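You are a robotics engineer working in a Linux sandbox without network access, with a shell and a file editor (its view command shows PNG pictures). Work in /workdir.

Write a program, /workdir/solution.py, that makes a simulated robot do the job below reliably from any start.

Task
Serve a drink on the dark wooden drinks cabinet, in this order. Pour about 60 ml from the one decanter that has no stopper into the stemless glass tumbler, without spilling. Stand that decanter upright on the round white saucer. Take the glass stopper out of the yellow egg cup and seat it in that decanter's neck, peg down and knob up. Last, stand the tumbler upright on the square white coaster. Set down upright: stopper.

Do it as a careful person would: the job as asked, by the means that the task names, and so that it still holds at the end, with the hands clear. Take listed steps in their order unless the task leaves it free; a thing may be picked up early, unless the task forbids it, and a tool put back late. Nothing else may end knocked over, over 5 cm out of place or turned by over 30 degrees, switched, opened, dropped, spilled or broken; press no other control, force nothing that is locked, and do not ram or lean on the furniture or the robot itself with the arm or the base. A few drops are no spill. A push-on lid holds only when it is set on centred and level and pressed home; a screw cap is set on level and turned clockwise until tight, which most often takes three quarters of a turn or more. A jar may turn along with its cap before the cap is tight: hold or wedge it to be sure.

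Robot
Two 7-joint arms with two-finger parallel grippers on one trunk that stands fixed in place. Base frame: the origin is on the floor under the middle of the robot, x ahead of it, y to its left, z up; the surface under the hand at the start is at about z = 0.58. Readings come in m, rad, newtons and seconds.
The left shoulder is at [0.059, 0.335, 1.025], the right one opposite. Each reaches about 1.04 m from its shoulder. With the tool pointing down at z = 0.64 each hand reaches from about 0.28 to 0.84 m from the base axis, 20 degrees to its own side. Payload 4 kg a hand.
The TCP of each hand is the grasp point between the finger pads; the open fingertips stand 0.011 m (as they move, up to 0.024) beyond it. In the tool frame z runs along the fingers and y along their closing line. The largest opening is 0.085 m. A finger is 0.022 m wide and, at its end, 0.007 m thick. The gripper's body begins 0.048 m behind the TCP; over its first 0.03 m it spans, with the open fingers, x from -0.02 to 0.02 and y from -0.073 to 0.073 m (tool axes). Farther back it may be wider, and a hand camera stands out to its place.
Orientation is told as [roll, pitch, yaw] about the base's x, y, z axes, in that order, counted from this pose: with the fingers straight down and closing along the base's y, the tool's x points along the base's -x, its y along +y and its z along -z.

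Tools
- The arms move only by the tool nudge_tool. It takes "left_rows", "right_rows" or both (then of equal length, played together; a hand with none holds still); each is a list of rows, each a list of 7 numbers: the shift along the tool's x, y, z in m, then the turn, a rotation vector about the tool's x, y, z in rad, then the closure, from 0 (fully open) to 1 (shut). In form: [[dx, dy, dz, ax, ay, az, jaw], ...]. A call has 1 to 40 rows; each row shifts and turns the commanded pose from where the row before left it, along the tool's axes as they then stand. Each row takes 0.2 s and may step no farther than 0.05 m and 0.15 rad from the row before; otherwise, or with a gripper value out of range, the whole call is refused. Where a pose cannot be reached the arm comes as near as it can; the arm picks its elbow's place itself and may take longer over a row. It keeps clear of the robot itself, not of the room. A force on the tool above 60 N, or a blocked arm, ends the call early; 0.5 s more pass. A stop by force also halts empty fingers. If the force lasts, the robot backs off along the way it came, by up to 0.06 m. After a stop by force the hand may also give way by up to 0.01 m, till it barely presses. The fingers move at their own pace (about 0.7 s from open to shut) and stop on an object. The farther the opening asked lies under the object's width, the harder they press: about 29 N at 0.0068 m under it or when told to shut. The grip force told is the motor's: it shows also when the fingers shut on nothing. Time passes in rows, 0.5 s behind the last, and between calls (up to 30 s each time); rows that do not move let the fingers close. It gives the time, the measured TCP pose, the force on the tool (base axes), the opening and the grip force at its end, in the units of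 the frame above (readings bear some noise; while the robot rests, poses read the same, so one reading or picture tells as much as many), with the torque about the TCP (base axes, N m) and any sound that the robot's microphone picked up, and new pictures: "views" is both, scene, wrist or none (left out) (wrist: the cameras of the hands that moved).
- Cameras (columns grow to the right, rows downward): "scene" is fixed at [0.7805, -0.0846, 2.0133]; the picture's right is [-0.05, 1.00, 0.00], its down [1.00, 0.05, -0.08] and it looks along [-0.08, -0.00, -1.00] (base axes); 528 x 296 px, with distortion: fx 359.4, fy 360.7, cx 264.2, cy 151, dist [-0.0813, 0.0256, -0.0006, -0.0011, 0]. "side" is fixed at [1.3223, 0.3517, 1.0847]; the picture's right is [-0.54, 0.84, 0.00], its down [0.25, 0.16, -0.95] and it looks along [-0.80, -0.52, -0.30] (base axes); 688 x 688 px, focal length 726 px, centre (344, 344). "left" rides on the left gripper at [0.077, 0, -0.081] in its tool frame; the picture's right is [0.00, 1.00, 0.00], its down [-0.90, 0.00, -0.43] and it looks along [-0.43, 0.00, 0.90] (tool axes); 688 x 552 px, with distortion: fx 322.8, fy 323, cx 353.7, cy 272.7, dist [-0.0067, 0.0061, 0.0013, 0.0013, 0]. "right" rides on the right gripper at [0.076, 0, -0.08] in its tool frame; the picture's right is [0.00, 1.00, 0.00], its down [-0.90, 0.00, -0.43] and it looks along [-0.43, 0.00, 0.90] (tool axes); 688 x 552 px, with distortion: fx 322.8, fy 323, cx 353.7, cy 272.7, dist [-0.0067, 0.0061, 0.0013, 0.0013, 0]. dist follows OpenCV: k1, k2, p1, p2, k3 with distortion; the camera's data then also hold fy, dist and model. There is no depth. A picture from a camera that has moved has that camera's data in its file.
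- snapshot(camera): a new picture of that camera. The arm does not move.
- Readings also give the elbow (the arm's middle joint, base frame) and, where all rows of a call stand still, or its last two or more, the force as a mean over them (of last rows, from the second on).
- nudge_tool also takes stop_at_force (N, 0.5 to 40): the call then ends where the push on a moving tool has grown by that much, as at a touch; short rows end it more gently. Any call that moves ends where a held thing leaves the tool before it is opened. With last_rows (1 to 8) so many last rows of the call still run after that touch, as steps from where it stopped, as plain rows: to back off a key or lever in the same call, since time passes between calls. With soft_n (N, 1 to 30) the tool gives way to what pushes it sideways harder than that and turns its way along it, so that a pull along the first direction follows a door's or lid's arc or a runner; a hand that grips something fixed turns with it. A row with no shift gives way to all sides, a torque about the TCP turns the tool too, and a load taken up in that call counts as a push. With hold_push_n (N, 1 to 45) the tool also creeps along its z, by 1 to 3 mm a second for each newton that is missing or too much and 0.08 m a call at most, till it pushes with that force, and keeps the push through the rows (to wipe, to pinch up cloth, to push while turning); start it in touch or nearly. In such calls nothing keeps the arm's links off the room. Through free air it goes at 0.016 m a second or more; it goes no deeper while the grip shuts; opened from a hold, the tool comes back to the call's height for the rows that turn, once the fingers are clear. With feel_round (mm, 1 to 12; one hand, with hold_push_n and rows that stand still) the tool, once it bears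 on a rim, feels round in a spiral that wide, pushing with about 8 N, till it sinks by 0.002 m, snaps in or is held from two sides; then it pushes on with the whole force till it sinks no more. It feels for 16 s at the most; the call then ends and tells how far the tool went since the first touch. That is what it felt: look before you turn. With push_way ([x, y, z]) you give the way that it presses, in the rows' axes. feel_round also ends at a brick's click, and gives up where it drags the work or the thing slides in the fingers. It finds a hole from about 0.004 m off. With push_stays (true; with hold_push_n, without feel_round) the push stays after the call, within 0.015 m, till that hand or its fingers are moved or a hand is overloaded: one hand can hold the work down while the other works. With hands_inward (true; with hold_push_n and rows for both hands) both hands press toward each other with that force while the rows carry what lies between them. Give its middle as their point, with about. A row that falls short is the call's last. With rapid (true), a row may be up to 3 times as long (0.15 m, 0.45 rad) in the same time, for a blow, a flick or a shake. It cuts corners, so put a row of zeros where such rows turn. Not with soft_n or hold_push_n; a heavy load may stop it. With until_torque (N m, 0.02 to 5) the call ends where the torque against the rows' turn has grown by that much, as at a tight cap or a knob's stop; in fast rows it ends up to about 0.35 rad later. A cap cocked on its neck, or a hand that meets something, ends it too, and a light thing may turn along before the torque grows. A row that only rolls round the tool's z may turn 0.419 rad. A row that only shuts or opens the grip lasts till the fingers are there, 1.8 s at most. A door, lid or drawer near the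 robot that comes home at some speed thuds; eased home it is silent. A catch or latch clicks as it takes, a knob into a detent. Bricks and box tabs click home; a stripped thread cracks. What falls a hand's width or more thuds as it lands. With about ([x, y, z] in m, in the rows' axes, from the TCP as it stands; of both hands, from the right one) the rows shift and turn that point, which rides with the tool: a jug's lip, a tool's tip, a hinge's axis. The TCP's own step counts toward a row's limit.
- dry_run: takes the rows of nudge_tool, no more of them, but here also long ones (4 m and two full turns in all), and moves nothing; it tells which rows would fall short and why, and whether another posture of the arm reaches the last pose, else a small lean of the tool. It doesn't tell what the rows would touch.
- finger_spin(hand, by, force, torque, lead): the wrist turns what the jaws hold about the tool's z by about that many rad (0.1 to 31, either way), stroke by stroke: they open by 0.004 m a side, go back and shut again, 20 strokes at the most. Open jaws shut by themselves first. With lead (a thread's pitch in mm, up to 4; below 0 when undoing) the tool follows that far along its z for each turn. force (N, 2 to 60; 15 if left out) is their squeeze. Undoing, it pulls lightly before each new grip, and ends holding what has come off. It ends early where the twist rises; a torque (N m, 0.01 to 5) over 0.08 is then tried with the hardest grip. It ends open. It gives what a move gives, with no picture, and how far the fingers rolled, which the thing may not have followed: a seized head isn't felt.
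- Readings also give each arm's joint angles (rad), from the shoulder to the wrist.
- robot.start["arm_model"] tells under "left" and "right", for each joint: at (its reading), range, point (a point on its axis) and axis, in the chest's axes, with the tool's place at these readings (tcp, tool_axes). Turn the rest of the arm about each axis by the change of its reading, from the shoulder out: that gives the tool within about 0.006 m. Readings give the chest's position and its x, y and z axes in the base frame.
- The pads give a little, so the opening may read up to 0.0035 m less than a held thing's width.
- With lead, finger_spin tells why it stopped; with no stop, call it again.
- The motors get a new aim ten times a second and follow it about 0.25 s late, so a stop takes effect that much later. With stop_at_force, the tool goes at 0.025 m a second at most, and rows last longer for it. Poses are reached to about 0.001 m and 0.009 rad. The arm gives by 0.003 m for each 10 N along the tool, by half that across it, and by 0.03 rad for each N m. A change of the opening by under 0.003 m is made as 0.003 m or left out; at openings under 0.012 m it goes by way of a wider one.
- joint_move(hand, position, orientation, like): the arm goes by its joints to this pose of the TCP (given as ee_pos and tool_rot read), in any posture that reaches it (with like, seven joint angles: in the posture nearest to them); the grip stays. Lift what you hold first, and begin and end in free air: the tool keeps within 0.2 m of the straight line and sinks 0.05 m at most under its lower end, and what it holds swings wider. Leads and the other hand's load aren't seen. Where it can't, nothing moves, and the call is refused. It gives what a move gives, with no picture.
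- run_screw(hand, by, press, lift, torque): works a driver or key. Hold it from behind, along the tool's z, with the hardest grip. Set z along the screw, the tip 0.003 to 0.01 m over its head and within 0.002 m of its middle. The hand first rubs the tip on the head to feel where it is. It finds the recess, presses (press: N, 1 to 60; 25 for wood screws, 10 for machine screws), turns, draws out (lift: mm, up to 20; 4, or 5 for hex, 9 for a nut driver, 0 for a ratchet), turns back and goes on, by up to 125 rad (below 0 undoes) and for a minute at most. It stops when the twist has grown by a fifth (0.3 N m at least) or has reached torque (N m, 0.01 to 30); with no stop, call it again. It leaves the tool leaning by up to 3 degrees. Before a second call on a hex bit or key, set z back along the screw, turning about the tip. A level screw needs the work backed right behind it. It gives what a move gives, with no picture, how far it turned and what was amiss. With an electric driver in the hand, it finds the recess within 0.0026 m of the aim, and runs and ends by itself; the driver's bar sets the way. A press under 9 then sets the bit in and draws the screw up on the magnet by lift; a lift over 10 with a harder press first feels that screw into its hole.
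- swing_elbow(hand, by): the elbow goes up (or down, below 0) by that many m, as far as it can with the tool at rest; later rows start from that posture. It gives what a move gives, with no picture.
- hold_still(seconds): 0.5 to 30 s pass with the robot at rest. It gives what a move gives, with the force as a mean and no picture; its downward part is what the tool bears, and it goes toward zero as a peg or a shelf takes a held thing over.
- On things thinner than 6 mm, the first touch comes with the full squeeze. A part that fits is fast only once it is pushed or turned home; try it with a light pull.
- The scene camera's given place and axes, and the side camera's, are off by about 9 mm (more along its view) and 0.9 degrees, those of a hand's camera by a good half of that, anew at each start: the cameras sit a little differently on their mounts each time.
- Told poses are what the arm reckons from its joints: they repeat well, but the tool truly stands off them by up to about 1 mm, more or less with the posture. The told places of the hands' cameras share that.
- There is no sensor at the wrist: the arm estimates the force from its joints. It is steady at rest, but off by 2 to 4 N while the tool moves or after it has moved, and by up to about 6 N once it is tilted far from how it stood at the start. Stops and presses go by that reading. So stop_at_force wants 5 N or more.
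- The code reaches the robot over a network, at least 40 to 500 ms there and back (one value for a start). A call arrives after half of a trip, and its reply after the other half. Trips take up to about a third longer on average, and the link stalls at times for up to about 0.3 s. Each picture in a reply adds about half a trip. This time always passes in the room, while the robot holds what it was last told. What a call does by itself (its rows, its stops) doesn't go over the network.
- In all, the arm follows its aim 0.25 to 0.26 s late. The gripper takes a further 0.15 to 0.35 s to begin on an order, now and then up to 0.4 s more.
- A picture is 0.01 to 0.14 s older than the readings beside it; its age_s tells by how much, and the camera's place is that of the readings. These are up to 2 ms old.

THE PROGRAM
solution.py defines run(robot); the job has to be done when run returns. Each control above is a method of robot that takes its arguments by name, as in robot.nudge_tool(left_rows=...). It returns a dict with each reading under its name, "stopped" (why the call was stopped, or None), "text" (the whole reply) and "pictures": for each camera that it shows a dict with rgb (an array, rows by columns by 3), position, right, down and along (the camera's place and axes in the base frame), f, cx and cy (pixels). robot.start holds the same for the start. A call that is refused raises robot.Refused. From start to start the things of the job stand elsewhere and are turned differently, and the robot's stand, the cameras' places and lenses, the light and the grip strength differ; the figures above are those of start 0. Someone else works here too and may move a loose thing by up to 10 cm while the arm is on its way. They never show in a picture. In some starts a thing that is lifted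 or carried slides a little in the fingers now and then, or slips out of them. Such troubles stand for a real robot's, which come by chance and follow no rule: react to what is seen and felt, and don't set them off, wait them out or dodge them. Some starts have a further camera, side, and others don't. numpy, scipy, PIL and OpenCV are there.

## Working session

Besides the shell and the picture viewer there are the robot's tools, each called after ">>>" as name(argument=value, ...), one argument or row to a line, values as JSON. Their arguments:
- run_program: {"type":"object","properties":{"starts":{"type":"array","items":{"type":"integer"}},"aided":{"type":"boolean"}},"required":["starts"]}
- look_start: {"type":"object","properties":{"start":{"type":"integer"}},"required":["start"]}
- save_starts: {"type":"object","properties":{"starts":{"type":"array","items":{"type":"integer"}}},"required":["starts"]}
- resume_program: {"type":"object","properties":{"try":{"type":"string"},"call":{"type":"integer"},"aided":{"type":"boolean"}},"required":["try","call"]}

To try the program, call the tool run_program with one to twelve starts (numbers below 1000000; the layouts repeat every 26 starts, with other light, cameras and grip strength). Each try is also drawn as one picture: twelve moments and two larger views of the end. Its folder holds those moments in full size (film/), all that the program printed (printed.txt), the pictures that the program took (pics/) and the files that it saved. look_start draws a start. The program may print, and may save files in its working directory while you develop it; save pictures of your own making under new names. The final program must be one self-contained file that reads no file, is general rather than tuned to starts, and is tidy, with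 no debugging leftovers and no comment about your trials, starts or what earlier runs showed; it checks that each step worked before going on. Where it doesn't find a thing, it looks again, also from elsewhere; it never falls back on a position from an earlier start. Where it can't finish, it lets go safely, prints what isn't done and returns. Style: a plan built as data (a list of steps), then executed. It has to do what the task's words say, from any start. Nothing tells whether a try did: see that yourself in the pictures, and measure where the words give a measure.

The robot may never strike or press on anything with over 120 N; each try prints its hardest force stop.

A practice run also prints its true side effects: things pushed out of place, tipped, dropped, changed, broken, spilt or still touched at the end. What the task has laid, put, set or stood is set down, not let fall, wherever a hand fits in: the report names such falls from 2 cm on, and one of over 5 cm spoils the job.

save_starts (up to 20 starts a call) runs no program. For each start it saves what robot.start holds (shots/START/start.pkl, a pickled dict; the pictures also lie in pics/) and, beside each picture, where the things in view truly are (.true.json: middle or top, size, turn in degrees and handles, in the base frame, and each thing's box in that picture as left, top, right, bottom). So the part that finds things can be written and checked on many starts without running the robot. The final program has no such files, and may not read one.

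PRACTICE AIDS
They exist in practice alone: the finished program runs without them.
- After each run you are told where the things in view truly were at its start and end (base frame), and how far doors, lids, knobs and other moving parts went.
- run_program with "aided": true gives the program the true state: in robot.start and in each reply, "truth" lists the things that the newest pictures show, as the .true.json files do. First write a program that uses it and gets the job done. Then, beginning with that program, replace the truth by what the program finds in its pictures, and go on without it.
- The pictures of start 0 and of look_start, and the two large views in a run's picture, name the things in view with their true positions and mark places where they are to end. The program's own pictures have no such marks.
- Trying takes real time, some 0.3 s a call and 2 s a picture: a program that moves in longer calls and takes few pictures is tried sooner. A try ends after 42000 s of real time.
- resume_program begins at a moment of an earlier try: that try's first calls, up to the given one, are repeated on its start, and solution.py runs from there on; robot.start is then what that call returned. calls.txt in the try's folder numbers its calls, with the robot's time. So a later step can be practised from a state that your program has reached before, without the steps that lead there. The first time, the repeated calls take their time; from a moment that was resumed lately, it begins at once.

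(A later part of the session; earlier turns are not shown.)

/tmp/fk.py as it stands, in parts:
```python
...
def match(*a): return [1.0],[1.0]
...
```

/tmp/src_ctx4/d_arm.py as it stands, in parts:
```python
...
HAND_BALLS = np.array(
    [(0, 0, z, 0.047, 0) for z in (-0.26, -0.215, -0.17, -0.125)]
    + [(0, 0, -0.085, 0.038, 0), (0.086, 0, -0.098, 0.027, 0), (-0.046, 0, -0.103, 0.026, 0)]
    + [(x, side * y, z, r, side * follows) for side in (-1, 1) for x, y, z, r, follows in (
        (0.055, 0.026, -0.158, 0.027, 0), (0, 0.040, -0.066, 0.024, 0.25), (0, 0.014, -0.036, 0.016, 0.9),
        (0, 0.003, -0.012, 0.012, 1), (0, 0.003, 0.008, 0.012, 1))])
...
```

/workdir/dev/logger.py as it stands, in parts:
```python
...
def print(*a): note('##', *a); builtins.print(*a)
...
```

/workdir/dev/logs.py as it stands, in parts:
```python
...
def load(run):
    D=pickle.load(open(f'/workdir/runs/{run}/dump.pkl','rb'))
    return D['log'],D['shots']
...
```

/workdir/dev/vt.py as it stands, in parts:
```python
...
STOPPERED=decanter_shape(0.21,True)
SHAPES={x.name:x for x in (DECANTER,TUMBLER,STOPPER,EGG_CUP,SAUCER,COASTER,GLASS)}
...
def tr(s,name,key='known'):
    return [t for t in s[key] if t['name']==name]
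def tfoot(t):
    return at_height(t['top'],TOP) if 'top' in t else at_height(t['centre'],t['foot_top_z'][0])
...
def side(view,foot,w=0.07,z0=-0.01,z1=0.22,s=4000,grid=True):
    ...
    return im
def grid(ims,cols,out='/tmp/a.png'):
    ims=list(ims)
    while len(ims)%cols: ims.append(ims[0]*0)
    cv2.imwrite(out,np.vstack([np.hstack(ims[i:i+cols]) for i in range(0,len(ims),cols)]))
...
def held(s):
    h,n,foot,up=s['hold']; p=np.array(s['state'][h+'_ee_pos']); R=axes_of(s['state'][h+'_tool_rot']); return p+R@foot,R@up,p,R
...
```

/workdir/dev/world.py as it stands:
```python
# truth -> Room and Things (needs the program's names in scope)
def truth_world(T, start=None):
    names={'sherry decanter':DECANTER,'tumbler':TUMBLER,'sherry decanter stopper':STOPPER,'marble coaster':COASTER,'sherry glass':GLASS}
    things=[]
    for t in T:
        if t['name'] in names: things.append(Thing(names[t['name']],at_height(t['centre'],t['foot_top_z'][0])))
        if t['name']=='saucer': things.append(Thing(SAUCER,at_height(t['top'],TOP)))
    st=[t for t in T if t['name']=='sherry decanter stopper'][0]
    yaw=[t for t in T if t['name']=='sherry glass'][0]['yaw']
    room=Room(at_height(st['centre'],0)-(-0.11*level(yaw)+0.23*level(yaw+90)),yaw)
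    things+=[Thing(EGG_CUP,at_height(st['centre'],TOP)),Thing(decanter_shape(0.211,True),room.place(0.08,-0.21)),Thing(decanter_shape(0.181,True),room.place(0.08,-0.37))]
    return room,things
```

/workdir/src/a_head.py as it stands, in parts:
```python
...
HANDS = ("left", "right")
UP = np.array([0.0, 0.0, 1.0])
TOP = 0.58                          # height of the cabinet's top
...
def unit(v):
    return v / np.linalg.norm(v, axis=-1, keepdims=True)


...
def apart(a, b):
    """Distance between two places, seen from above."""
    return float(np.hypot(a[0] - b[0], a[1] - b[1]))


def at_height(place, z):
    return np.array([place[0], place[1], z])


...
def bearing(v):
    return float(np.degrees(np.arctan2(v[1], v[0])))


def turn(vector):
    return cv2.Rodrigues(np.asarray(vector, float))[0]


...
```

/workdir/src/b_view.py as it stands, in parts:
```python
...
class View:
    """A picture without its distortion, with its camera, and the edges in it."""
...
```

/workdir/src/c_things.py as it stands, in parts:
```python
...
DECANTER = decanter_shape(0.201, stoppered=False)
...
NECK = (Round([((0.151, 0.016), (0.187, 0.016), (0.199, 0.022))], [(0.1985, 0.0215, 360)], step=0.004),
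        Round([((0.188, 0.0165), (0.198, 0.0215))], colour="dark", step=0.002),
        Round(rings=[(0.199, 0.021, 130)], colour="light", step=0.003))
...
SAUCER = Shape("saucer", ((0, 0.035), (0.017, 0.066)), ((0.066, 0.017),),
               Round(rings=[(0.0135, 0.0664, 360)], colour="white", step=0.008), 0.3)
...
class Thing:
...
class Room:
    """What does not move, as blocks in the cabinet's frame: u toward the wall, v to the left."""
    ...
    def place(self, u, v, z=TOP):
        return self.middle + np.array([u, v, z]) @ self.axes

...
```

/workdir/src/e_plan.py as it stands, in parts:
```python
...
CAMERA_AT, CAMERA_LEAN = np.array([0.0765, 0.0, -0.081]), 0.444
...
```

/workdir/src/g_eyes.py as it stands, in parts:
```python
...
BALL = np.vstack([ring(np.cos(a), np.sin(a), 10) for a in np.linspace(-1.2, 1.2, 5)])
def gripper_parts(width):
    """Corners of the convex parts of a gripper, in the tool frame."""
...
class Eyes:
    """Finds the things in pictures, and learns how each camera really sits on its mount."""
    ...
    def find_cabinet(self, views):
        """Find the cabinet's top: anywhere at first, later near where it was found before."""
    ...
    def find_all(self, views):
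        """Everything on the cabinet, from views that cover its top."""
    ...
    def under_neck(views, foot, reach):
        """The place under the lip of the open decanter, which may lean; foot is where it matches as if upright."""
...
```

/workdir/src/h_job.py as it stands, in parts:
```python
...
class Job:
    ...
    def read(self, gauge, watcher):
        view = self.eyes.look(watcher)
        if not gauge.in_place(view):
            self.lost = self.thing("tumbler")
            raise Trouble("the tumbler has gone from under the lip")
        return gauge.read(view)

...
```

```bash
cd /workdir; ls runs/023_start76 runs/023_start76/pics | head -30; ls runs/023_start76/pics | wc -l; head -c 1500 runs/023_start76/calls.txt; cat runs/023_start76/pics/$(ls runs/023_start76/pics | grep json | tail -1); cat dev/logs.py
```

```text
runs/023_start76:
calls.txt
film
film.png
pics
printed.txt
solution.py

runs/023_start76/pics:
000_left.json
000_left.png
000_right.json
000_right.png
000_scene.json
000_scene.png
000_side.json
000_side.png
002_scene.json
002_scene.png
010_left.json
010_left.png
014_left.json
014_left.png
017_left.json
017_left.png
021_left.json
021_left.png
032_right.json
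032_right.png
036_right.json
342
1 1.2 s hold_still
2 1.4 s snapshot
3 11.2 s joint_move
4 16.7 s joint_move
5 22.1 s joint_move
6 23.4 s hold_still
7 23.6 s snapshot
8 27.0 s joint_move
9 28.2 s hold_still
10 28.4 s snapshot
11 31.4 s joint_move
12 32.6 s hold_still
13 32.8 s snapshot
14 35.6 s joint_move
15 36.8 s hold_still
16 37.0 s snapshot
17 41.1 s joint_move
18 45.0 s joint_move
19 48.3 s joint_move
20 51.4 s joint_move
21 54.7 s joint_move
22 57.2 s joint_move
23 58.4 s hold_still
24 58.6 s snapshot
25 63.9 s joint_move
26 65.1 s hold_still
27 65.3 s snapshot
28 70.5 s joint_move
29 71.7 s hold_still
30 71.9 s snapshot
31 75.7 s joint_move
32 76.9 s hold_still
33 77.1 s snapshot
34 109.0 s joint_move
35 113.7 s joint_move
36 118.2 s joint_move
37 119.3 s nudge_tool
38 121.6 s joint_move
39 123.8 s joint_move
40 126.0 s joint_move
41 127.2 s hold_still
42 127.3 s snapshot
43 127.7 s snapshot
44 130.2 s nudge_tool
45 131.4 s hold_still
46 131.6 s snapshot
47 132.0 s snapshot
48 133.9 s nudge_tool
49 137.3 s nudge_tool
50 139.0 s nudge_tool
51 143.7 s joint_move
52 144.9 s hold_still
53 145.1 s snapshot
54 152.8 s joint_move
55 154.7 s joint_move
56 156.4 s nudge_tool
57 161.7 s nudge_tool
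58 164.1 s nudge_tool
59 165.3 s nudge_tool
60 171.5 s nudge_tool
61 172.7 s nudge_tool
62 173.9 s hold_still
63 174.1 s snapshot
64 179.6 s nudge_tool
65 180.7 s hold_still
66 180.9 s snapshot
67 184.9 s nudge_tool
68 186.1 s hold_still
69 186.3 s snapshot
70 188.1 s nudge_tool
71 188.3 s snapshot
72 189.9 s nudge_t{"position": [0.6389, 0.0875, 0.8042], "right": [-0.2886, -0.9574, 0.0039], "down": [-0.7906, 0.236, -0.5651], "along": [0.54, -0.1662, -0.8251], "f": 322.8, "cx": 353.7, "cy": 272.7, "fy": 323.0, "dist": [-0.0067, 0.0061, 0.0013, 0.0013, 0], "model": "radial", "age_s": 0.021}import pickle, cv2, numpy as np
def load(run):
    D=pickle.load(open(f'/workdir/runs/{run}/dump.pkl','rb'))
    return D['log'],D['shots']
def dec(s):
    s=dict(s)
    if s['rgb'].ndim<3: s['rgb']=cv2.imdecode(s['rgb'],cv2.IMREAD_COLOR)
    return s
```

View /workdir/runs/023_start76/film.png

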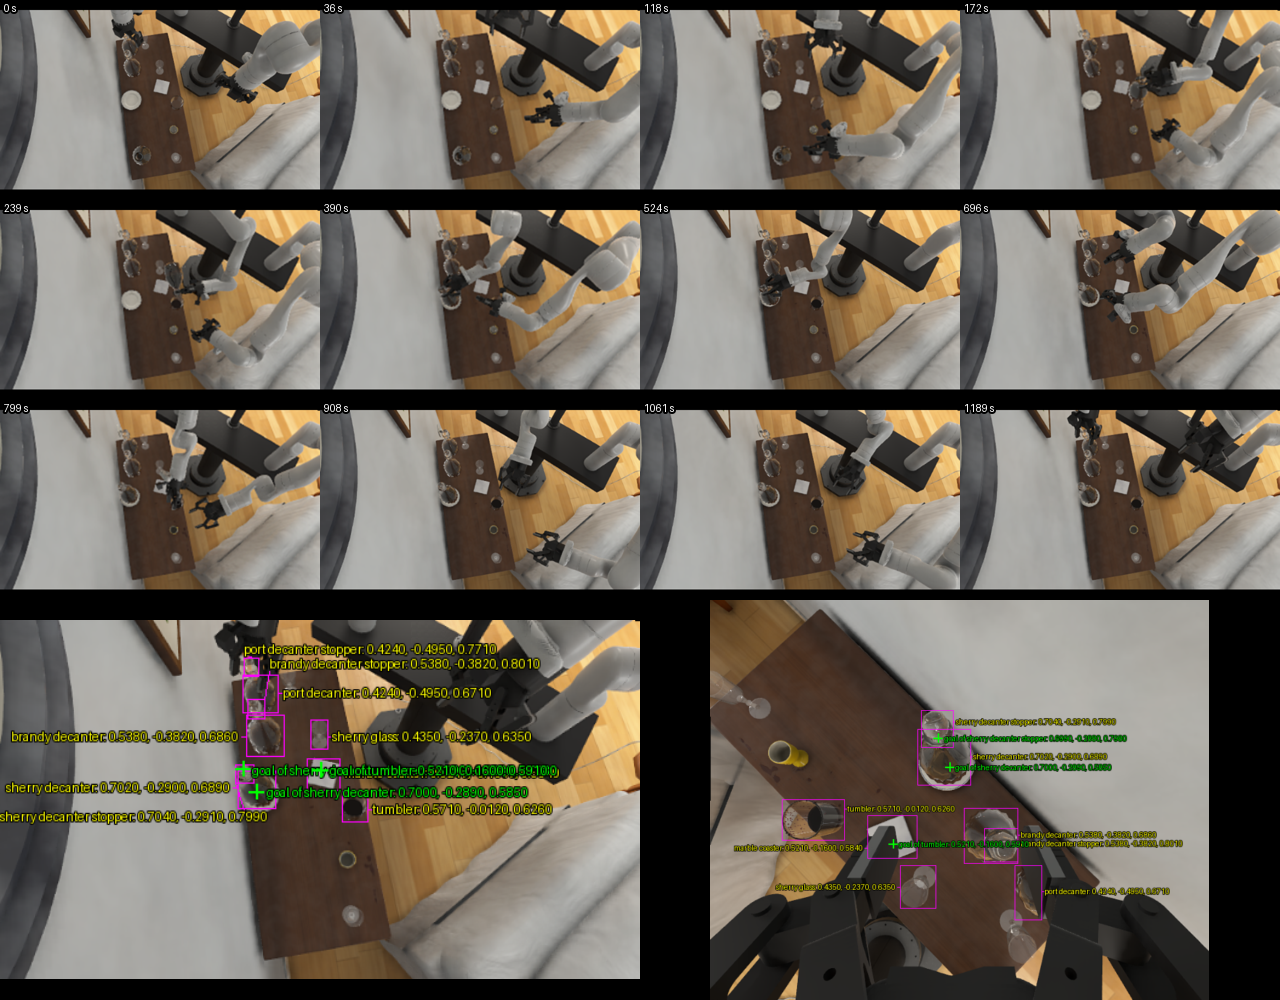

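```bash
cd /workdir && cat > dev/sheet.py <<'E'
# usage: sheet.py RUN FROM TO [cols] [width]: contact sheet of a try's own pictures
import sys,glob,cv2,numpy as np,os
run,a,b=sys.argv[1],int(sys.argv[2]),int(sys.argv[3]); cols=int(sys.argv[4]) if len(sys.argv)>4 else 5; w=int(sys.argv[5]) if len(sys.argv)>5 else 344
fs=[f for f in sorted(glob.glob(f'/workdir/runs/{run}/pics/*.png')) if a<=int(os.path.basename(f).split('_')[0])<=b]
ims=[]
for f in fs:
    im=cv2.resize(cv2.imread(f),(w,w*4//5),interpolation=cv2.INTER_AREA); cv2.putText(im,os.path.basename(f)[:-4],(3,14),0,0.5,(0,255,0),1); ims.append(im)
while len(ims)%cols: ims.append(ims[0]*0)
cv2.imwrite('/tmp/a.png',np.vstack([np.hstack(ims[i:i+cols]) for i in range(0,len(ims),cols)])); print(len(fs))
E
for r in 76 79; do ls runs/023_start$r/pics | grep png | sed 's/.png//; s/_left/L/; s/_right/R/; s/_scene/S/' | tr '\n' ' '; echo; echo; done
```

```text
000L 000R 000S 000_side 002S 010L 014L 017L 021L 032R 036R 040R 044R 056L 057R 060L 061R 069L 082L 086L 089L 091L 093L 096L 098L 100L 102L 104L 106L 109L 111L 113L 115L 117L 119L 122L 124L 126L 128L 130L 132L 134L 137L 139L 141L 143L 145L 147L 150L 152L 154L 156L 158L 160L 162L 165L 168L 169L 170L 176L 182L 183R 186L 187R 194L 195R 200L 204R 219L 220R 223L 224R 231L 240L 241R 244L 245R 251L 252R 256L 259R 269L 270R 273L 274R 280L 289L 290R 301S 306L 311L 312R 315L 316R 323L 324R 328L 331R 340L 341R 344L 345R 359R 360S 363R 364S 372R 373S 379L 382R 385L 389R 391S 400L 401R 404L 405R 416L 419R 422L 425R 427S 435L 436R 439L 440R 451L 454R 457L 460R 462S 470L 471R 474L 475R 486L 489R 492L 496R 498S 507L 508R 511L 512R 523L 528R 531L 534R 536S 545L 546R 549L 550R 560L 564R 567L 570R 572S 580L 581R 584L 585R 595L 598R 602L 605R 607S 615L 616R 619L 620R 

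000L 000R 000S 000_side 002S 010L 014L 017L 021L 029R 033R 037R 041R 055L 056R 059L 060R 068L 080L 083L 087L 089L 091L 093L 096L 098L 100L 102L 104L 106L 109L 111L 113L 115L 117L 120L 122L 124L 126L 128L 130L 133L 135L 137L 139L 141L 143L 146L 148L 150L 152L 154L 156L 158L 161L 163L 166L 167L 168L 176L 184L 185R 188L 189R 196L 197R 200L 204R 216L 217R 220L 221R 228L 237L 238R 241L 242R 249L 250R 253L 256R 267L 268R 271L 272R 279L 287L 288R 291L 292R 298L 299R 302L 306R 315L 316R 320L 321R 327L 336L 337R 340L 341R 348L 350R 353L 356R 367L 368R 371L 372R 378L 387L 388R 391L 392R 398L 399R 402L 405R 414L 415R 418L 419R 426L 434L 435R 438L 439R 445L 446R 450L 453R 463L 464R 467L 468R 475L 483L 484R 487L 488R 496L 497R 500L 503R 513L 514R 517L 518R 526L 534L 535R 538L 539R 547L 548R 551L 554R 563L 564R 567L 568R 575L 583L 584R 591S 595L 601L 602R 605L 606R 612L 613R 616L 619R 629L 630R 633L 634R 652L 653R 656L 657R 672L 673R 682L 683R 687L 688R 698L 699R 702L 703R 709L 710R 
```

```bash
cd /workdir && python3 dev/sheet.py 023_start79 176 306 6 300
```

```text
35
```

View /tmp/a.png

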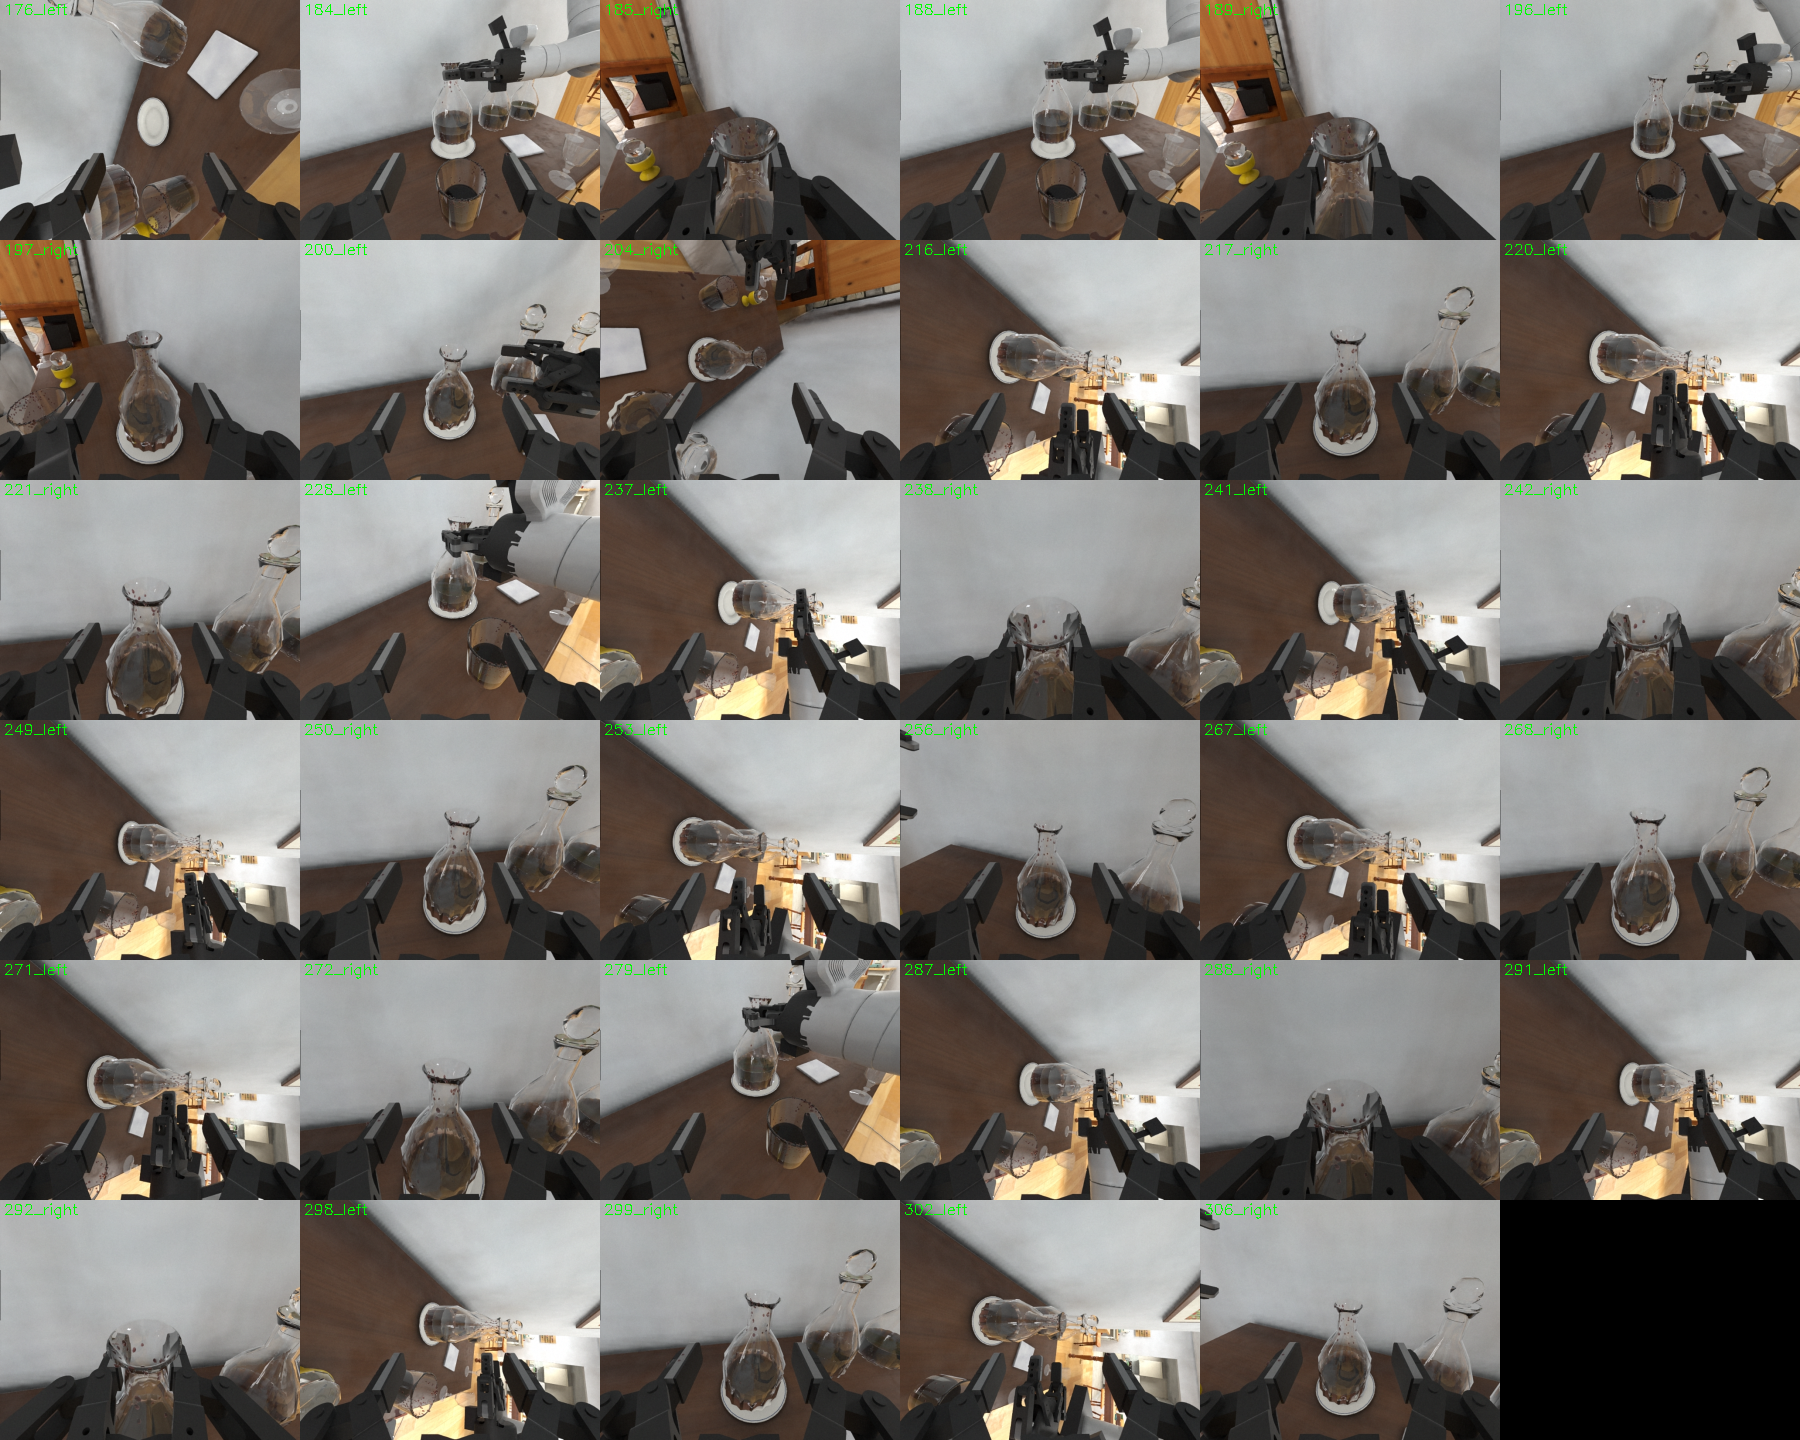

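```bash
cd /workdir && cat > dev/ft.py <<'E'
# helpers for tries of the final build (pictures and camera data only)
exec(open('/workdir/dev/vt.py').read())
import json,os
def shots(run):
    out=[]
    for f in sorted(glob.glob(f'/workdir/runs/{run}/pics/*.png')):
        n,c=os.path.basename(f)[:-4].split('_')
        d={k:np.array(v) if isinstance(v,list) else v for k,v in json.load(open(f[:-3]+'json')).items()}
        out.append(dict(d,file=f,camera=c,call=int(n)))
    return out
def tool_of(s):
    R=np.column_stack([-s['down'],s['right'],s['along']]); R[:,0]=np.cross(R[:,1],R[:,2]); R=R@turn([0,CAMERA_LEAN,0])
    return s['position']-R@CAMERA_AT,R
class FH:
    def __init__(s): s.arms={}
def fview(E,s,width=0.085,others=()):
    s=dict(s,rgb=cv2.imread(s['file'])[...,::-1]); hid=[]
    if s['camera'] in HANDS:
        p,R=tool_of(s); hid=[p+part@R.T for part in gripper_parts(width)]
    for o,w in others:
        p2,R2=tool_of(o); hid+=[p2+part@R2.T for part in gripper_parts(w)]+[p2+R2@b[:3]+b[3]*BALL for b in HAND_BALLS[:7]]
    v=View(s,E.mounts,hid); v.tool=(p,R) if s['camera'] in HANDS and width>0.084 else None
    return v
def fsurvey(run):
    S=shots(run); E=Eyes(None); cache=f'/tmp/{run}.pkl'
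    if os.path.exists(cache):
        m,r,th=pickle.load(open(cache,'rb')); E.mounts.update(m); E.room=Room(*r)
        return S,E,[Thing(SHAPES.get(n,STOPPERED),f) for n,f in th]
    sv=[s for s in S if s['call']>0][:9]; V=[fview(E,s) for s in sv]; E.find_cabinet(V[:1]); things=E.find_all(V)
    pickle.dump((E.mounts,(E.room.middle,E.room.heading),[(t.name,t.foot) for t in things]),open(cache,'wb'))
    return S,E,things
def mm(v): return '(' + ' '.join('%.1f' % x for x in 1000 * np.asarray(v)) + ')'
E
cat > /tmp/t79.py <<'E'
exec(open('/workdir/dev/ft.py').read())
S,E,things=fsurvey('023_start79')
for t in things: print(t.name,np.round(t.foot,4))
print(E.mounts)
sau=next(t for t in things if t.name=='saucer').foot; s0=np.array([0.68,-0.252,TOP])
for i,s in enumerate(S):
    if 170<s['call']<620 and s['camera'] in HANDS:
        v=fview(E,s); fit,f=E.place(SAUCER,[v],sau,0.025); p,R=tool_of(s)
        if fit>0.33: sau=f
        print(s['call'],s['camera'][0],'saucer %.2f'%fit,mm((f-s0)[:2]),'tcp',mm(p-s0),'hdg %.0f dip %.0f'%(bearing(R[:,2]),np.degrees(np.arcsin(-R[2,2]))))
E
OMP_NUM_THREADS=2 timeout 550 python3 /tmp/t79.py
```

```text
egg cup [0.7497 0.0262 0.58  ]
saucer [ 0.6793 -0.2545  0.58  ]
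coaster [ 0.4829 -0.3169  0.58  ]
decanter [0.8915 0.0402 0.58  ]
stoppered decanter [ 0.572  -0.4203  0.58  ]
stoppered decanter [ 0.4581 -0.5343  0.58  ]
stopper [0.7497 0.0262 0.617 ]
tumbler [ 0.6131 -0.0808  0.58  ]
stemmed glass [ 0.4078 -0.2107  0.58  ]
stemmed glass [0.8118 0.1909 0.58  ]
stemmed glass [ 0.3079 -0.4088  0.58  ]
{'left': array([-7.73273853e-03, -1.21761182e-02, -7.48820746e-05, -1.41920195e-03,
       -6.14433066e-03, -4.93596565e-03]), 'right': array([ 0.00448565, -0.00383741, -0.00012286,  0.00562083,  0.00037821,
        0.00460429]), 'scene': array([-0.00012701, -0.00102582, -0.00119931, -0.01565808,  0.0096737 ,
        0.0068117 ])}
176 l saucer 0.85 (0.1 -2.5) tcp (-197.6 79.8 184.0) hdg -45 dip 36
184 l saucer 0.54 (-0.9 -3.1) tcp (-74.5 245.4 186.8) hdg -73 dip 3
185 r saucer 0.01 (-2.8 -9.5) tcp (-0.9 -2.2 216.4) hdg 17 dip 7
188 l saucer 0.53 (-0.9 -2.9) tcp (-74.5 245.4 186.8) hdg -73 dip 3
189 r saucer 0.01 (-11.1 -27.6) tcp (-6.3 -4.5 218.7) hdg 17 dip 4
196 l saucer 0.49 (-0.7 -3.3) tcp (-74.7 245.5 186.9) hdg -73 dip 3
197 r saucer 0.44 (1.2 -0.7) tcp (-101.1 -33.7 193.6) hdg 17 dip 4
200 l saucer 0.49 (0.4 -3.2) tcp (-77.7 108.4 242.0) hdg -59 dip 14
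204 r saucer 0.51 (0.6 -0.9) tcp (-146.8 -92.5 313.5) hdg 54 dip 35
216 l saucer 0.51 (-0.2 -2.6) tcp (40.4 167.0 220.2) hdg -91 dip 25
217 r saucer 0.46 (0.4 -2.3) tcp (-73.1 78.6 194.6) hdg -53 dip 7
220 l saucer 0.51 (-0.2 -2.3) tcp (40.4 167.0 220.2) hdg -91 dip 25
221 r saucer 0.22 (0.8 -2.3) tcp (-42.0 38.0 188.2) hdg -53 dip 7
228 l saucer 0.56 (-0.9 -1.7) tcp (-6.7 230.2 158.2) hdg -89 dip 15
237 l saucer 0.55 (-7.7 -8.2) tcp (84.8 227.5 216.9) hdg -90 dip 25
238 r saucer 0.02 (4.9 -24.0) tcp (-1.5 -2.1 217.5) hdg -53 dip 7
241 l saucer 0.55 (-7.7 -8.4) tcp (84.8 227.5 216.9) hdg -90 dip 25
242 r saucer 0.02 (-8.9 7.7) tcp (-8.2 -8.2 215.8) hdg -53 dip 11
249 l saucer 0.52 (-7.5 -8.4) tcp (84.6 227.5 217.0) hdg -90 dip 25
250 r saucer 0.45 (-6.6 -7.6) tcp (-59.5 75.2 206.9) hdg -53 dip 12
253 l saucer 0.52 (-7.5 -8.1) tcp (48.0 158.9 276.6) hdg -92 dip 24
256 r saucer 0.49 (-6.0 -7.4) tcp (-135.7 38.0 215.7) hdg -25 dip 1
267 l saucer 0.50 (-7.0 -8.1) tcp (43.1 150.7 219.8) hdg -91 dip 25
268 r saucer 0.45 (-6.6 -7.9) tcp (-70.7 63.6 194.7) hdg -55 dip 7
271 l saucer 0.50 (-7.1 -8.1) tcp (43.1 150.6 219.8) hdg -91 dip 25
272 r saucer 0.07 (0.3 -34.8) tcp (-41.2 23.8 187.9) hdg -54 dip 7
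279 l saucer 0.55 (-8.2 -7.5) tcp (-7.7 230.2 158.1) hdg -88 dip 15
287 l saucer 0.51 (-15.3 -13.9) tcp (84.2 227.4 217.1) hdg -90 dip 25
288 r saucer 0.01 (-8.4 1.9) tcp (-1.9 -2.0 217.3) hdg -53 dip 8
291 l saucer 0.52 (-15.3 -13.9) tcp (84.2 227.4 217.1) hdg -90 dip 25
292 r saucer 0.01 (-12.9 -6.3) tcp (-7.3 -9.0 215.4) hdg -53 dip 8
298 l saucer 0.51 (-15.3 -13.9) tcp (84.2 227.5 217.3) hdg -90 dip 25
299 r saucer 0.46 (-14.2 -13.2) tcp (-67.2 68.9 199.7) hdg -53 dip 8
302 l saucer 0.50 (-15.5 -13.4) tcp (39.9 153.9 276.3) hdg -93 dip 24
306 r saucer 0.52 (-13.5 -12.6) tcp (-146.2 34.8 215.8) hdg -25 dip 2
315 l saucer 0.51 (-15.2 -13.7) tcp (34.1 145.0 219.7) hdg -92 dip 25
316 r saucer 0.46 (-13.8 -12.8) tcp (-109.1 29.2 194.2) hdg -31 dip 7
320 l saucer 0.52 (-15.2 -13.6) tcp (34.1 145.1 219.7) hdg -92 dip 25
321 r saucer 0.19 (-13.0 -13.0) tcp (-66.4 5.5 188.5) hdg -31 dip 7
327 l saucer 0.54 (-15.4 -12.0) tcp (-87.5 189.8 184.1) hdg -91 dip 35
336 l saucer 0.51 (-19.9 -22.4) tcp (45.4 159.2 179.2) hdg -91 dip 25
337 r saucer 0.01 (-4.6 -6.2) tcp (-10.8 -7.0 216.7) hdg -33 dip 7
340 l saucer 0.51 (-19.9 -22.4) tcp (45.4 159.2 179.2) hdg -91 dip 25
341 r saucer 0.05 (6.1 -31.1) tcp (-15.1 -12.3 215.8) hdg -33 dip 11
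348 l saucer 0.51 (-19.9 -22.1) tcp (45.2 159.3 179.4) hdg -91 dip 25
350 r saucer 0.45 (-19.2 -21.4) tcp (-97.5 41.8 204.6) hdg -34 dip 11
353 l saucer 0.50 (-19.7 -22.2) tcp (10.7 89.4 245.2) hdg -92 dip 24
356 r saucer 0.47 (-19.2 -21.7) tcp (-143.4 26.4 215.4) hdg -26 dip 2
367 l saucer 0.51 (-20.0 -22.3) tcp (36.8 134.4 219.6) hdg -93 dip 25
368 r saucer 0.45 (-19.1 -21.5) tcp (-106.5 20.6 194.2) hdg -32 dip 7
371 l saucer 0.51 (-19.9 -22.2) tcp (36.8 134.4 219.5) hdg -93 dip 25
372 r saucer 0.08 (4.2 -29.0) tcp (-69.7 -10.2 188.7) hdg -32 dip 7
378 l saucer 0.54 (-20.6 -20.3) tcp (-92.5 186.1 183.9) hdg -92 dip 36
387 l saucer 0.51 (-24.8 -29.3) tcp (39.8 154.6 179.3) hdg -92 dip 25
388 r saucer 0.06 (7.8 -28.2) tcp (-15.9 -12.2 217.6) hdg -34 dip 7
391 l saucer 0.51 (-24.8 -29.5) tcp (39.8 154.5 179.4) hdg -92 dip 25
392 r saucer 0.04 (-0.3 -35.9) tcp (-18.8 -22.3 213.7) hdg -34 dip 8
398 l saucer 0.52 (-25.0 -29.5) tcp (39.6 154.6 179.5) hdg -92 dip 25
399 r saucer 0.46 (-23.8 -28.9) tcp (-101.9 33.5 200.4) hdg -34 dip 9
402 l saucer 0.51 (-25.0 -29.4) tcp (8.1 81.2 245.0) hdg -93 dip 24
405 r saucer 0.49 (-23.8 -28.8) tcp (-147.0 20.5 215.2) hdg -26 dip 2
414 l saucer 0.49 (-24.8 -29.3) tcp (34.5 125.3 219.4) hdg -93 dip 25
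415 r saucer 0.43 (-23.8 -28.7) tcp (-104.1 22.2 194.2) hdg -39 dip 7
418 l saucer 0.51 (-24.9 -29.2) tcp (34.5 125.4 219.4) hdg -93 dip 25
419 r saucer 0.08 (-7.7 -41.9) tcp (-70.2 -12.5 188.5) hdg -38 dip 7
426 l saucer 0.53 (-25.4 -28.0) tcp (-95.7 178.9 184.1) hdg -92 dip 35
434 l saucer 0.50 (-31.4 -35.5) tcp (37.2 145.6 179.4) hdg -92 dip 25
435 r saucer 0.06 (-1.5 -34.2) tcp (-21.4 -21.0 217.0) hdg -35 dip 7
438 l saucer 0.52 (-31.4 -35.5) tcp (37.2 145.7 179.4) hdg -92 dip 25
439 r saucer 0.02 (9.0 -1.0) tcp (-23.9 -30.1 215.0) hdg -35 dip 6
445 l saucer 0.51 (-31.4 -35.1) tcp (37.0 145.7 179.6) hdg -92 dip 25
446 r saucer 0.45 (-30.8 -34.5) tcp (-105.8 27.0 197.3) hdg -35 dip 7
450 l saucer 0.48 (-31.6 -35.2) tcp (-4.2 77.2 245.0) hdg -94 dip 24
453 r saucer 0.50 (-30.8 -34.9) tcp (-140.5 46.1 215.5) hdg -42 dip 2
463 l saucer 0.50 (-31.8 -35.2) tcp (23.4 120.9 219.6) hdg -94 dip 25
464 r saucer 0.48 (-30.8 -35.0) tcp (-122.9 9.9 194.8) hdg -33 dip 7
467 l saucer 0.50 (-31.8 -35.2) tcp (23.4 120.9 219.6) hdg -94 dip 25
468 r saucer 0.20 (-29.6 -35.2) tcp (-81.3 -15.8 188.1) hdg -33 dip 7
475 l saucer 0.52 (-31.8 -33.3) tcp (-97.7 171.2 184.6) hdg -93 dip 35
483 l saucer 0.53 (-36.1 -43.8) tcp (33.6 136.2 179.4) hdg -93 dip 25
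484 r saucer 0.02 (-26.1 -14.2) tcp (-25.5 -29.1 217.9) hdg -35 dip 7
487 l saucer 0.53 (-36.1 -43.8) tcp (33.6 136.2 179.4) hdg -93 dip 25
488 r saucer 0.05 (-7.7 -52.5) tcp (-31.7 -34.9 216.5) hdg -35 dip 10
496 l saucer 0.52 (-36.1 -43.8) tcp (33.4 136.3 179.6) hdg -93 dip 25
497 r saucer 0.43 (-35.3 -43.3) tcp (-111.9 21.5 204.7) hdg -35 dip 10
500 l saucer 0.51 (-36.0 -44.1) tcp (-0.9 66.1 244.7) hdg -95 dip 24
503 r saucer 0.48 (-35.2 -43.6) tcp (-135.8 37.1 215.7) hdg -43 dip 2
513 l saucer 0.51 (-36.0 -43.6) tcp (26.3 110.9 220.0) hdg -95 dip 25
514 r saucer 0.37 (-35.2 -43.6) tcp (-100.5 25.4 182.2) hdg -52 dip -0
517 l saucer 0.51 (-35.9 -43.9) tcp (26.3 110.8 220.0) hdg -95 dip 25
518 r saucer 0.07 (-42.5 -34.5) tcp (-73.6 -19.3 182.3) hdg -52 dip -0
526 l saucer 0.53 (-37.0 -41.9) tcp (-48.6 178.4 184.1) hdg -108 dip 35
534 l saucer 0.48 (-48.5 -50.4) tcp (28.5 130.7 179.6) hdg -93 dip 25
535 r saucer 0.01 (-65.7 -53.6) tcp (-33.9 -33.4 216.9) hdg -46 dip -0
538 l saucer 0.49 (-48.5 -50.1) tcp (28.5 130.7 179.6) hdg -93 dip 25
539 r saucer 0.02 (-60.4 -65.4) tcp (-32.7 -46.9 214.2) hdg -46 dip -1
547 l saucer 0.49 (-48.8 -50.4) tcp (28.3 130.7 179.8) hdg -93 dip 25
548 r saucer 0.34 (-47.3 -49.6) tcp (-101.6 23.9 186.3) hdg -46 dip -0
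551 l saucer 0.49 (-48.8 -50.4) tcp (22.6 113.7 276.6) hdg -95 dip 24
554 r saucer 0.49 (-47.3 -49.3) tcp (-148.0 34.0 215.6) hdg -43 dip 2
563 l saucer 0.48 (-48.3 -49.8) tcp (11.0 108.0 219.4) hdg -95 dip 25
564 r saucer 0.46 (-47.5 -49.6) tcp (-109.0 29.2 194.3) hdg -58 dip 7
567 l saucer 0.47 (-48.3 -50.1) tcp (11.0 107.9 219.4) hdg -95 dip 25
568 r saucer 0.17 (-47.5 -49.0) tcp (-82.5 -12.2 188.5) hdg -58 dip 7
575 l saucer 0.53 (-48.8 -48.7) tcp (-28.5 190.1 158.1) hdg -92 dip 14
583 l saucer 0.51 (-54.4 -54.3) tcp (63.0 181.3 216.9) hdg -94 dip 25
584 r saucer 0.03 (-34.9 -82.6) tcp (-37.8 -40.7 216.7) hdg -56 dip 7
595 l saucer 0.53 (-55.4 -53.0) tcp (-34.3 255.4 222.0) hdg -93 dip 15
601 l saucer 0.54 (-54.4 -54.2) tcp (52.5 168.5 216.5) hdg -95 dip 25
602 r saucer 0.01 (-61.7 -54.5) tcp (-51.8 -54.1 215.7) hdg -58 dip 8
605 l saucer 0.55 (-54.4 -54.2) tcp (52.5 168.6 216.5) hdg -95 dip 25
606 r saucer 0.02 (-64.8 -53.7) tcp (-55.0 -53.3 216.8) hdg -58 dip 8
612 l saucer 0.51 (-54.4 -54.2) tcp (52.4 168.7 216.7) hdg -95 dip 25
613 r saucer 0.48 (-53.6 -53.7) tcp (-108.4 29.2 199.1) hdg -57 dip 9
616 l saucer 0.46 (-54.1 -54.0) tcp (-16.5 44.7 268.5) hdg -92 dip 35
619 r saucer 0.46 (-53.8 -52.9) tcp (-139.4 -5.3 269.9) hdg -45 dip 35
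```

```bash
cd /workdir && cat > /tmp/t79b.py <<'E'
exec(open('/workdir/dev/ft.py').read())
S,E,things=fsurvey('023_start79'); by={s['call']:s for s in S}
s0=np.array([0.68,-0.252,TOP]); ims=[]
for calls,sau in (((196,197,200,204),(0,-2.3)),((216,217),(0,-2.3)),((220,221),(0,-2.3)),((249,250,253,256),(-7,-8))):
    V=[fview(E,by[c],0.085 if by[c]['camera']=='left' else 0.075) for c in calls]
    about=s0+[sau[0]/1000,sau[1]/1000,0.008]
    fit,foot=E.place(DECANTER,V,about,0.012); lip=E.under_neck(V,foot,0.021)
    print(calls,'fit %.2f'%fit,mm((foot-about)[:2]),'lip',mm((lip-about)[:2]),'single',[mm((E.under_neck([v],about,0.021)-about)[:2]) for v in V])
    for name,q in (('est',lip),('mid',about)):
        l=at_height(q,about[2]+0.2); up=unit(l-foot-0.07*UP)
        print('  ',name,[[round(float(match(part,(l-0.2*up)[None],up[None],[v])[0][0]),2) for part in NECK] for v in V])
    for v in V:
        im=side(v,about,0.04,0.14,0.23,3500,False); 
        for q,col in ((lip,(0,0,255)),):
            l=at_height(q,about[2]+0.2); up=unit(l-foot-0.07*UP); P=NECK[0]((l-0.2*up)[None],up[None],v.eye)[0][0]
            d=unit((about-v.eye)*[1,1,0]); r=np.array([d[1],-d[0],0]); t=((about-v.eye)@d)/((P-v.eye)@d); Q=v.eye+(P-v.eye)*t[:,None]-about
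            for x in Q: cv2.circle(im,(int((x@r+0.04)*3500),int((0.23-x[2])*3500)),1,col,-1)
        ims.append(im)
grid(ims,6)
E
OMP_NUM_THREADS=2 timeout 550 python3 /tmp/t79b.py
```

```text
(196, 197, 200, 204) fit 0.27 (-13.2 2.1) lip (-12.0 2.0) single ['(-10.5 -4.6)', '(-8.4 2.4)', '(-10.4 0.5)', '(-11.3 2.7)']
   est [[0.13, 0.18, 0.04], [0.19, 0.13, 0.14], [0.26, 0.18, 0.16], [0.16, -0.02, 0.14]]
   mid [[0.01, -0.02, 0.05], [-0.0, -0.01, -0.0], [0.01, -0.0, -0.01], [0.09, -0.04, -0.02]]
(216, 217) fit 0.25 (-1.6 -1.7) lip (-11.6 1.5) single ['(-14.7 -1.8)', '(-10.2 0.4)']
   est [[0.17, 0.3, -0.07], [0.14, 0.25, 0.14]]
   mid [[0.05, -0.03, -0.03], [0.02, -0.0, -0.0]]
(220, 221) fit 0.23 (-4.8 -4.2) lip (-11.9 0.1) single ['(-14.7 -1.8)', '(-11.3 0.6)']
   est [[0.19, 0.23, -0.07], [0.25, 0.13, 0.19]]
   mid [[0.06, -0.02, -0.02], [-0.01, 0.0, 0.02]]
(249, 250, 253, 256) fit 0.29 (1.3 -1.3) lip (-5.0 -8.9) single ['(-10.5 -15.9)', '(-5.1 -9.6)', '(-6.9 -11.5)', '(-3.0 -9.0)']
   est [[0.2, 0.26, -0.06], [0.18, 0.19, 0.23], [0.25, 0.13, -0.01], [0.21, 0.22, 0.13]]
   mid [[0.11, 0.14, -0.03], [0.03, -0.01, -0.02], [0.13, 0.02, -0.1], [0.04, -0.05, 0.05]]
```

View /tmp/a.png

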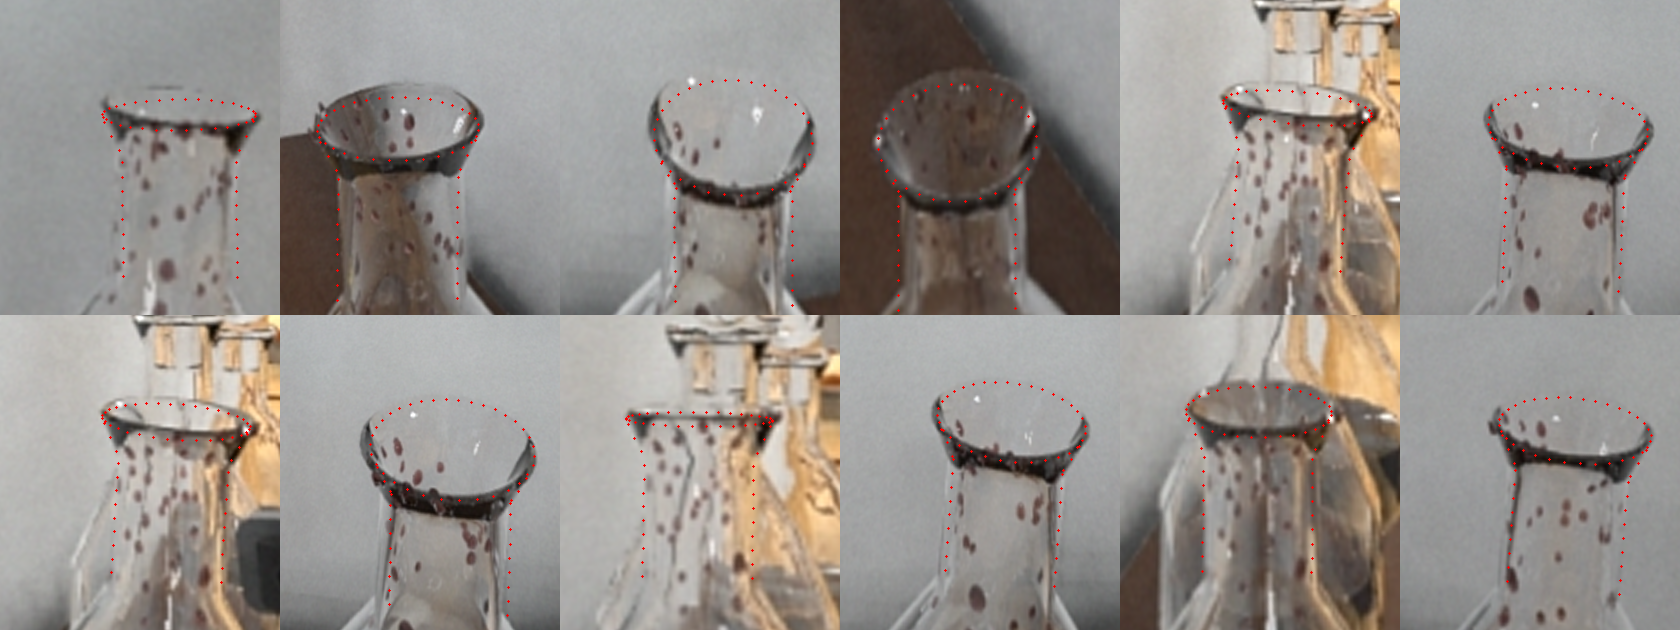

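```bash
cd /workdir && ls runs | tr '\n' ' '; cat > /tmp/leans.py <<'E'
exec(open('/workdir/dev/vt.py').read())
import os
for run in sorted(os.listdir('/workdir/runs')):
    if not ('018'<=run<'023') or not os.path.exists(f'/workdir/runs/{run}/dump.pkl'): continue
    try: L,S=logs.load(run)
    except Exception: continue
    out=[]
    for i,s in enumerate(S):
        if s['hold'] and s['hold'][1]=='decanter' and s['tag'].startswith('put') and not S[min(i+1,len(S)-1)]['hold']:
            f,up,p,R=held(s); th=dict(s['things'])
            if apart(f,th['saucer'])>0.03: continue
            nxt=next((x for x in S[i+1:] if 'put' not in x['tag']),None)
            if not nxt: continue
            t2=dict(nxt['things']); Lv=t2['decanter']-t2['saucer']; fw=unit(R[:,2]*[1,1,0]); lf=np.cross(UP,fw)
            d=tr(nxt,'sherry decanter')[0]; sa=tr(nxt,'saucer')[0]; e=t2['saucer']-tfoot(sa)
            w=[x for x in S[i-1:i+1] if x['camera']!=s['hold'][0]][0]; sight=bearing(f-w['position'])-bearing(fw)
            out.append('%s@%d fw %.1f lf %.1f tilt %d sauerr(%.1f %.1f) sight %.0f %s'%(s['hold'][0][0],s['call'],1000*Lv@fw,1000*Lv@lf,d['tilt'],1000*e@fw,1000*e@lf,(sight+180)%360-180,w['camera'][0]))
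    print(run,' | '.join(out))
E
timeout 550 python3 /tmp/leans.py
```

```text
003_start0 004_start0 005_start0 006_start0 007_start0 008_start0 008_start2 008_start3 008_start7 009_start0 010_start0 011_start26 011_start27 011_start30 012_start30 013_start27 014_start26 014_start29 014_start30 014_start33 014_start35 014_start48 015_start35 016_start29 017_start48 018_start57 018_start58 018_start60 018_start62 018_start63 018_start64 018_start65 018_start66 018_start67 018_start68 018_start69 018_start70 019_start68 020_start68 021_start65 022_start57 022_start58 022_start60 022_start67 022_start70 022_start71 022_start72 022_start73 022_start75 023_start100 023_start76 023_start77 023_start78 023_start79 023_start80 023_start81 023_start82 023_start85 023_start96 018_start62 r@158 fw -0.3 lf 5.3 tilt 2 sauerr(-0.1 -1.3) sight -72 l
018_start63 r@138 fw 5.0 lf -0.3 tilt 1 sauerr(1.2 0.5) sight 86 l
018_start64 l@139 fw 10.8 lf 2.9 tilt 3 sauerr(-1.3 0.3) sight 61 r | l@188 fw 1.2 lf -4.9 tilt 2 sauerr(-0.8 0.3) sight 91 r
018_start65 r@158 fw 12.9 lf -0.8 tilt 4 sauerr(0.7 -0.5) sight -66 l | r@199 fw 6.0 lf -0.6 tilt 2 sauerr(0.3 -1.2) sight -77 l
018_start66 l@168 fw -2.2 lf -6.3 tilt 2 sauerr(0.1 0.9) sight 90 r
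018_start68 r@132 fw 11.7 lf -10.7 tilt 5 sauerr(-3.2 3.3) sight -56 l | r@177 fw 6.4 lf 0.7 tilt 1 sauerr(-2.8 -1.0) sight -48 l
018_start69 r@143 fw 1.3 lf -7.1 tilt 2 sauerr(-1.0 2.2) sight -66 l
021_start65 
022_start57 l@131 fw -7.6 lf 1.1 tilt 4 sauerr(1.2 1.6) sight 60 r
022_start58 r@160 fw -11.6 lf 5.0 tilt 4 sauerr(1.4 -0.5) sight -68 l | r@206 fw -7.2 lf 4.0 tilt 3 sauerr(1.1 -1.1) sight -73 l
022_start60 r@150 fw -13.8 lf 1.8 tilt 4 sauerr(-0.6 0.1) sight -83 l | r@197 fw -8.3 lf 4.9 tilt 3 sauerr(0.1 0.3) sight -83 l
022_start67 r@138 fw 12.7 lf -0.1 tilt 4 sauerr(0.0 -0.6) sight -85 l | r@183 fw -11.4 lf 0.4 tilt 4 sauerr(0.7 -1.1) sight -65 l
022_start70 
022_start71 l@205 fw -2.9 lf -0.0 tilt 1 sauerr(-0.3 0.3) sight 87 r
022_start72 r@146 fw -13.4 lf -0.1 tilt 5 sauerr(-0.1 -1.1) sight -67 l | r@190 fw -6.2 lf -3.5 tilt 2 sauerr(0.6 1.8) sight -57 l
022_start73 l@160 fw 6.0 lf -1.4 tilt 2 sauerr(-0.8 -0.1) sight 98 r
022_start75 r@149 fw -2.8 lf 6.7 tilt 2 sauerr(-1.4 -2.4) sight -74 l
```

```bash
cd /workdir && python3 dev/sheet.py 023_start76 340 440 5 360
```

```text
28
```

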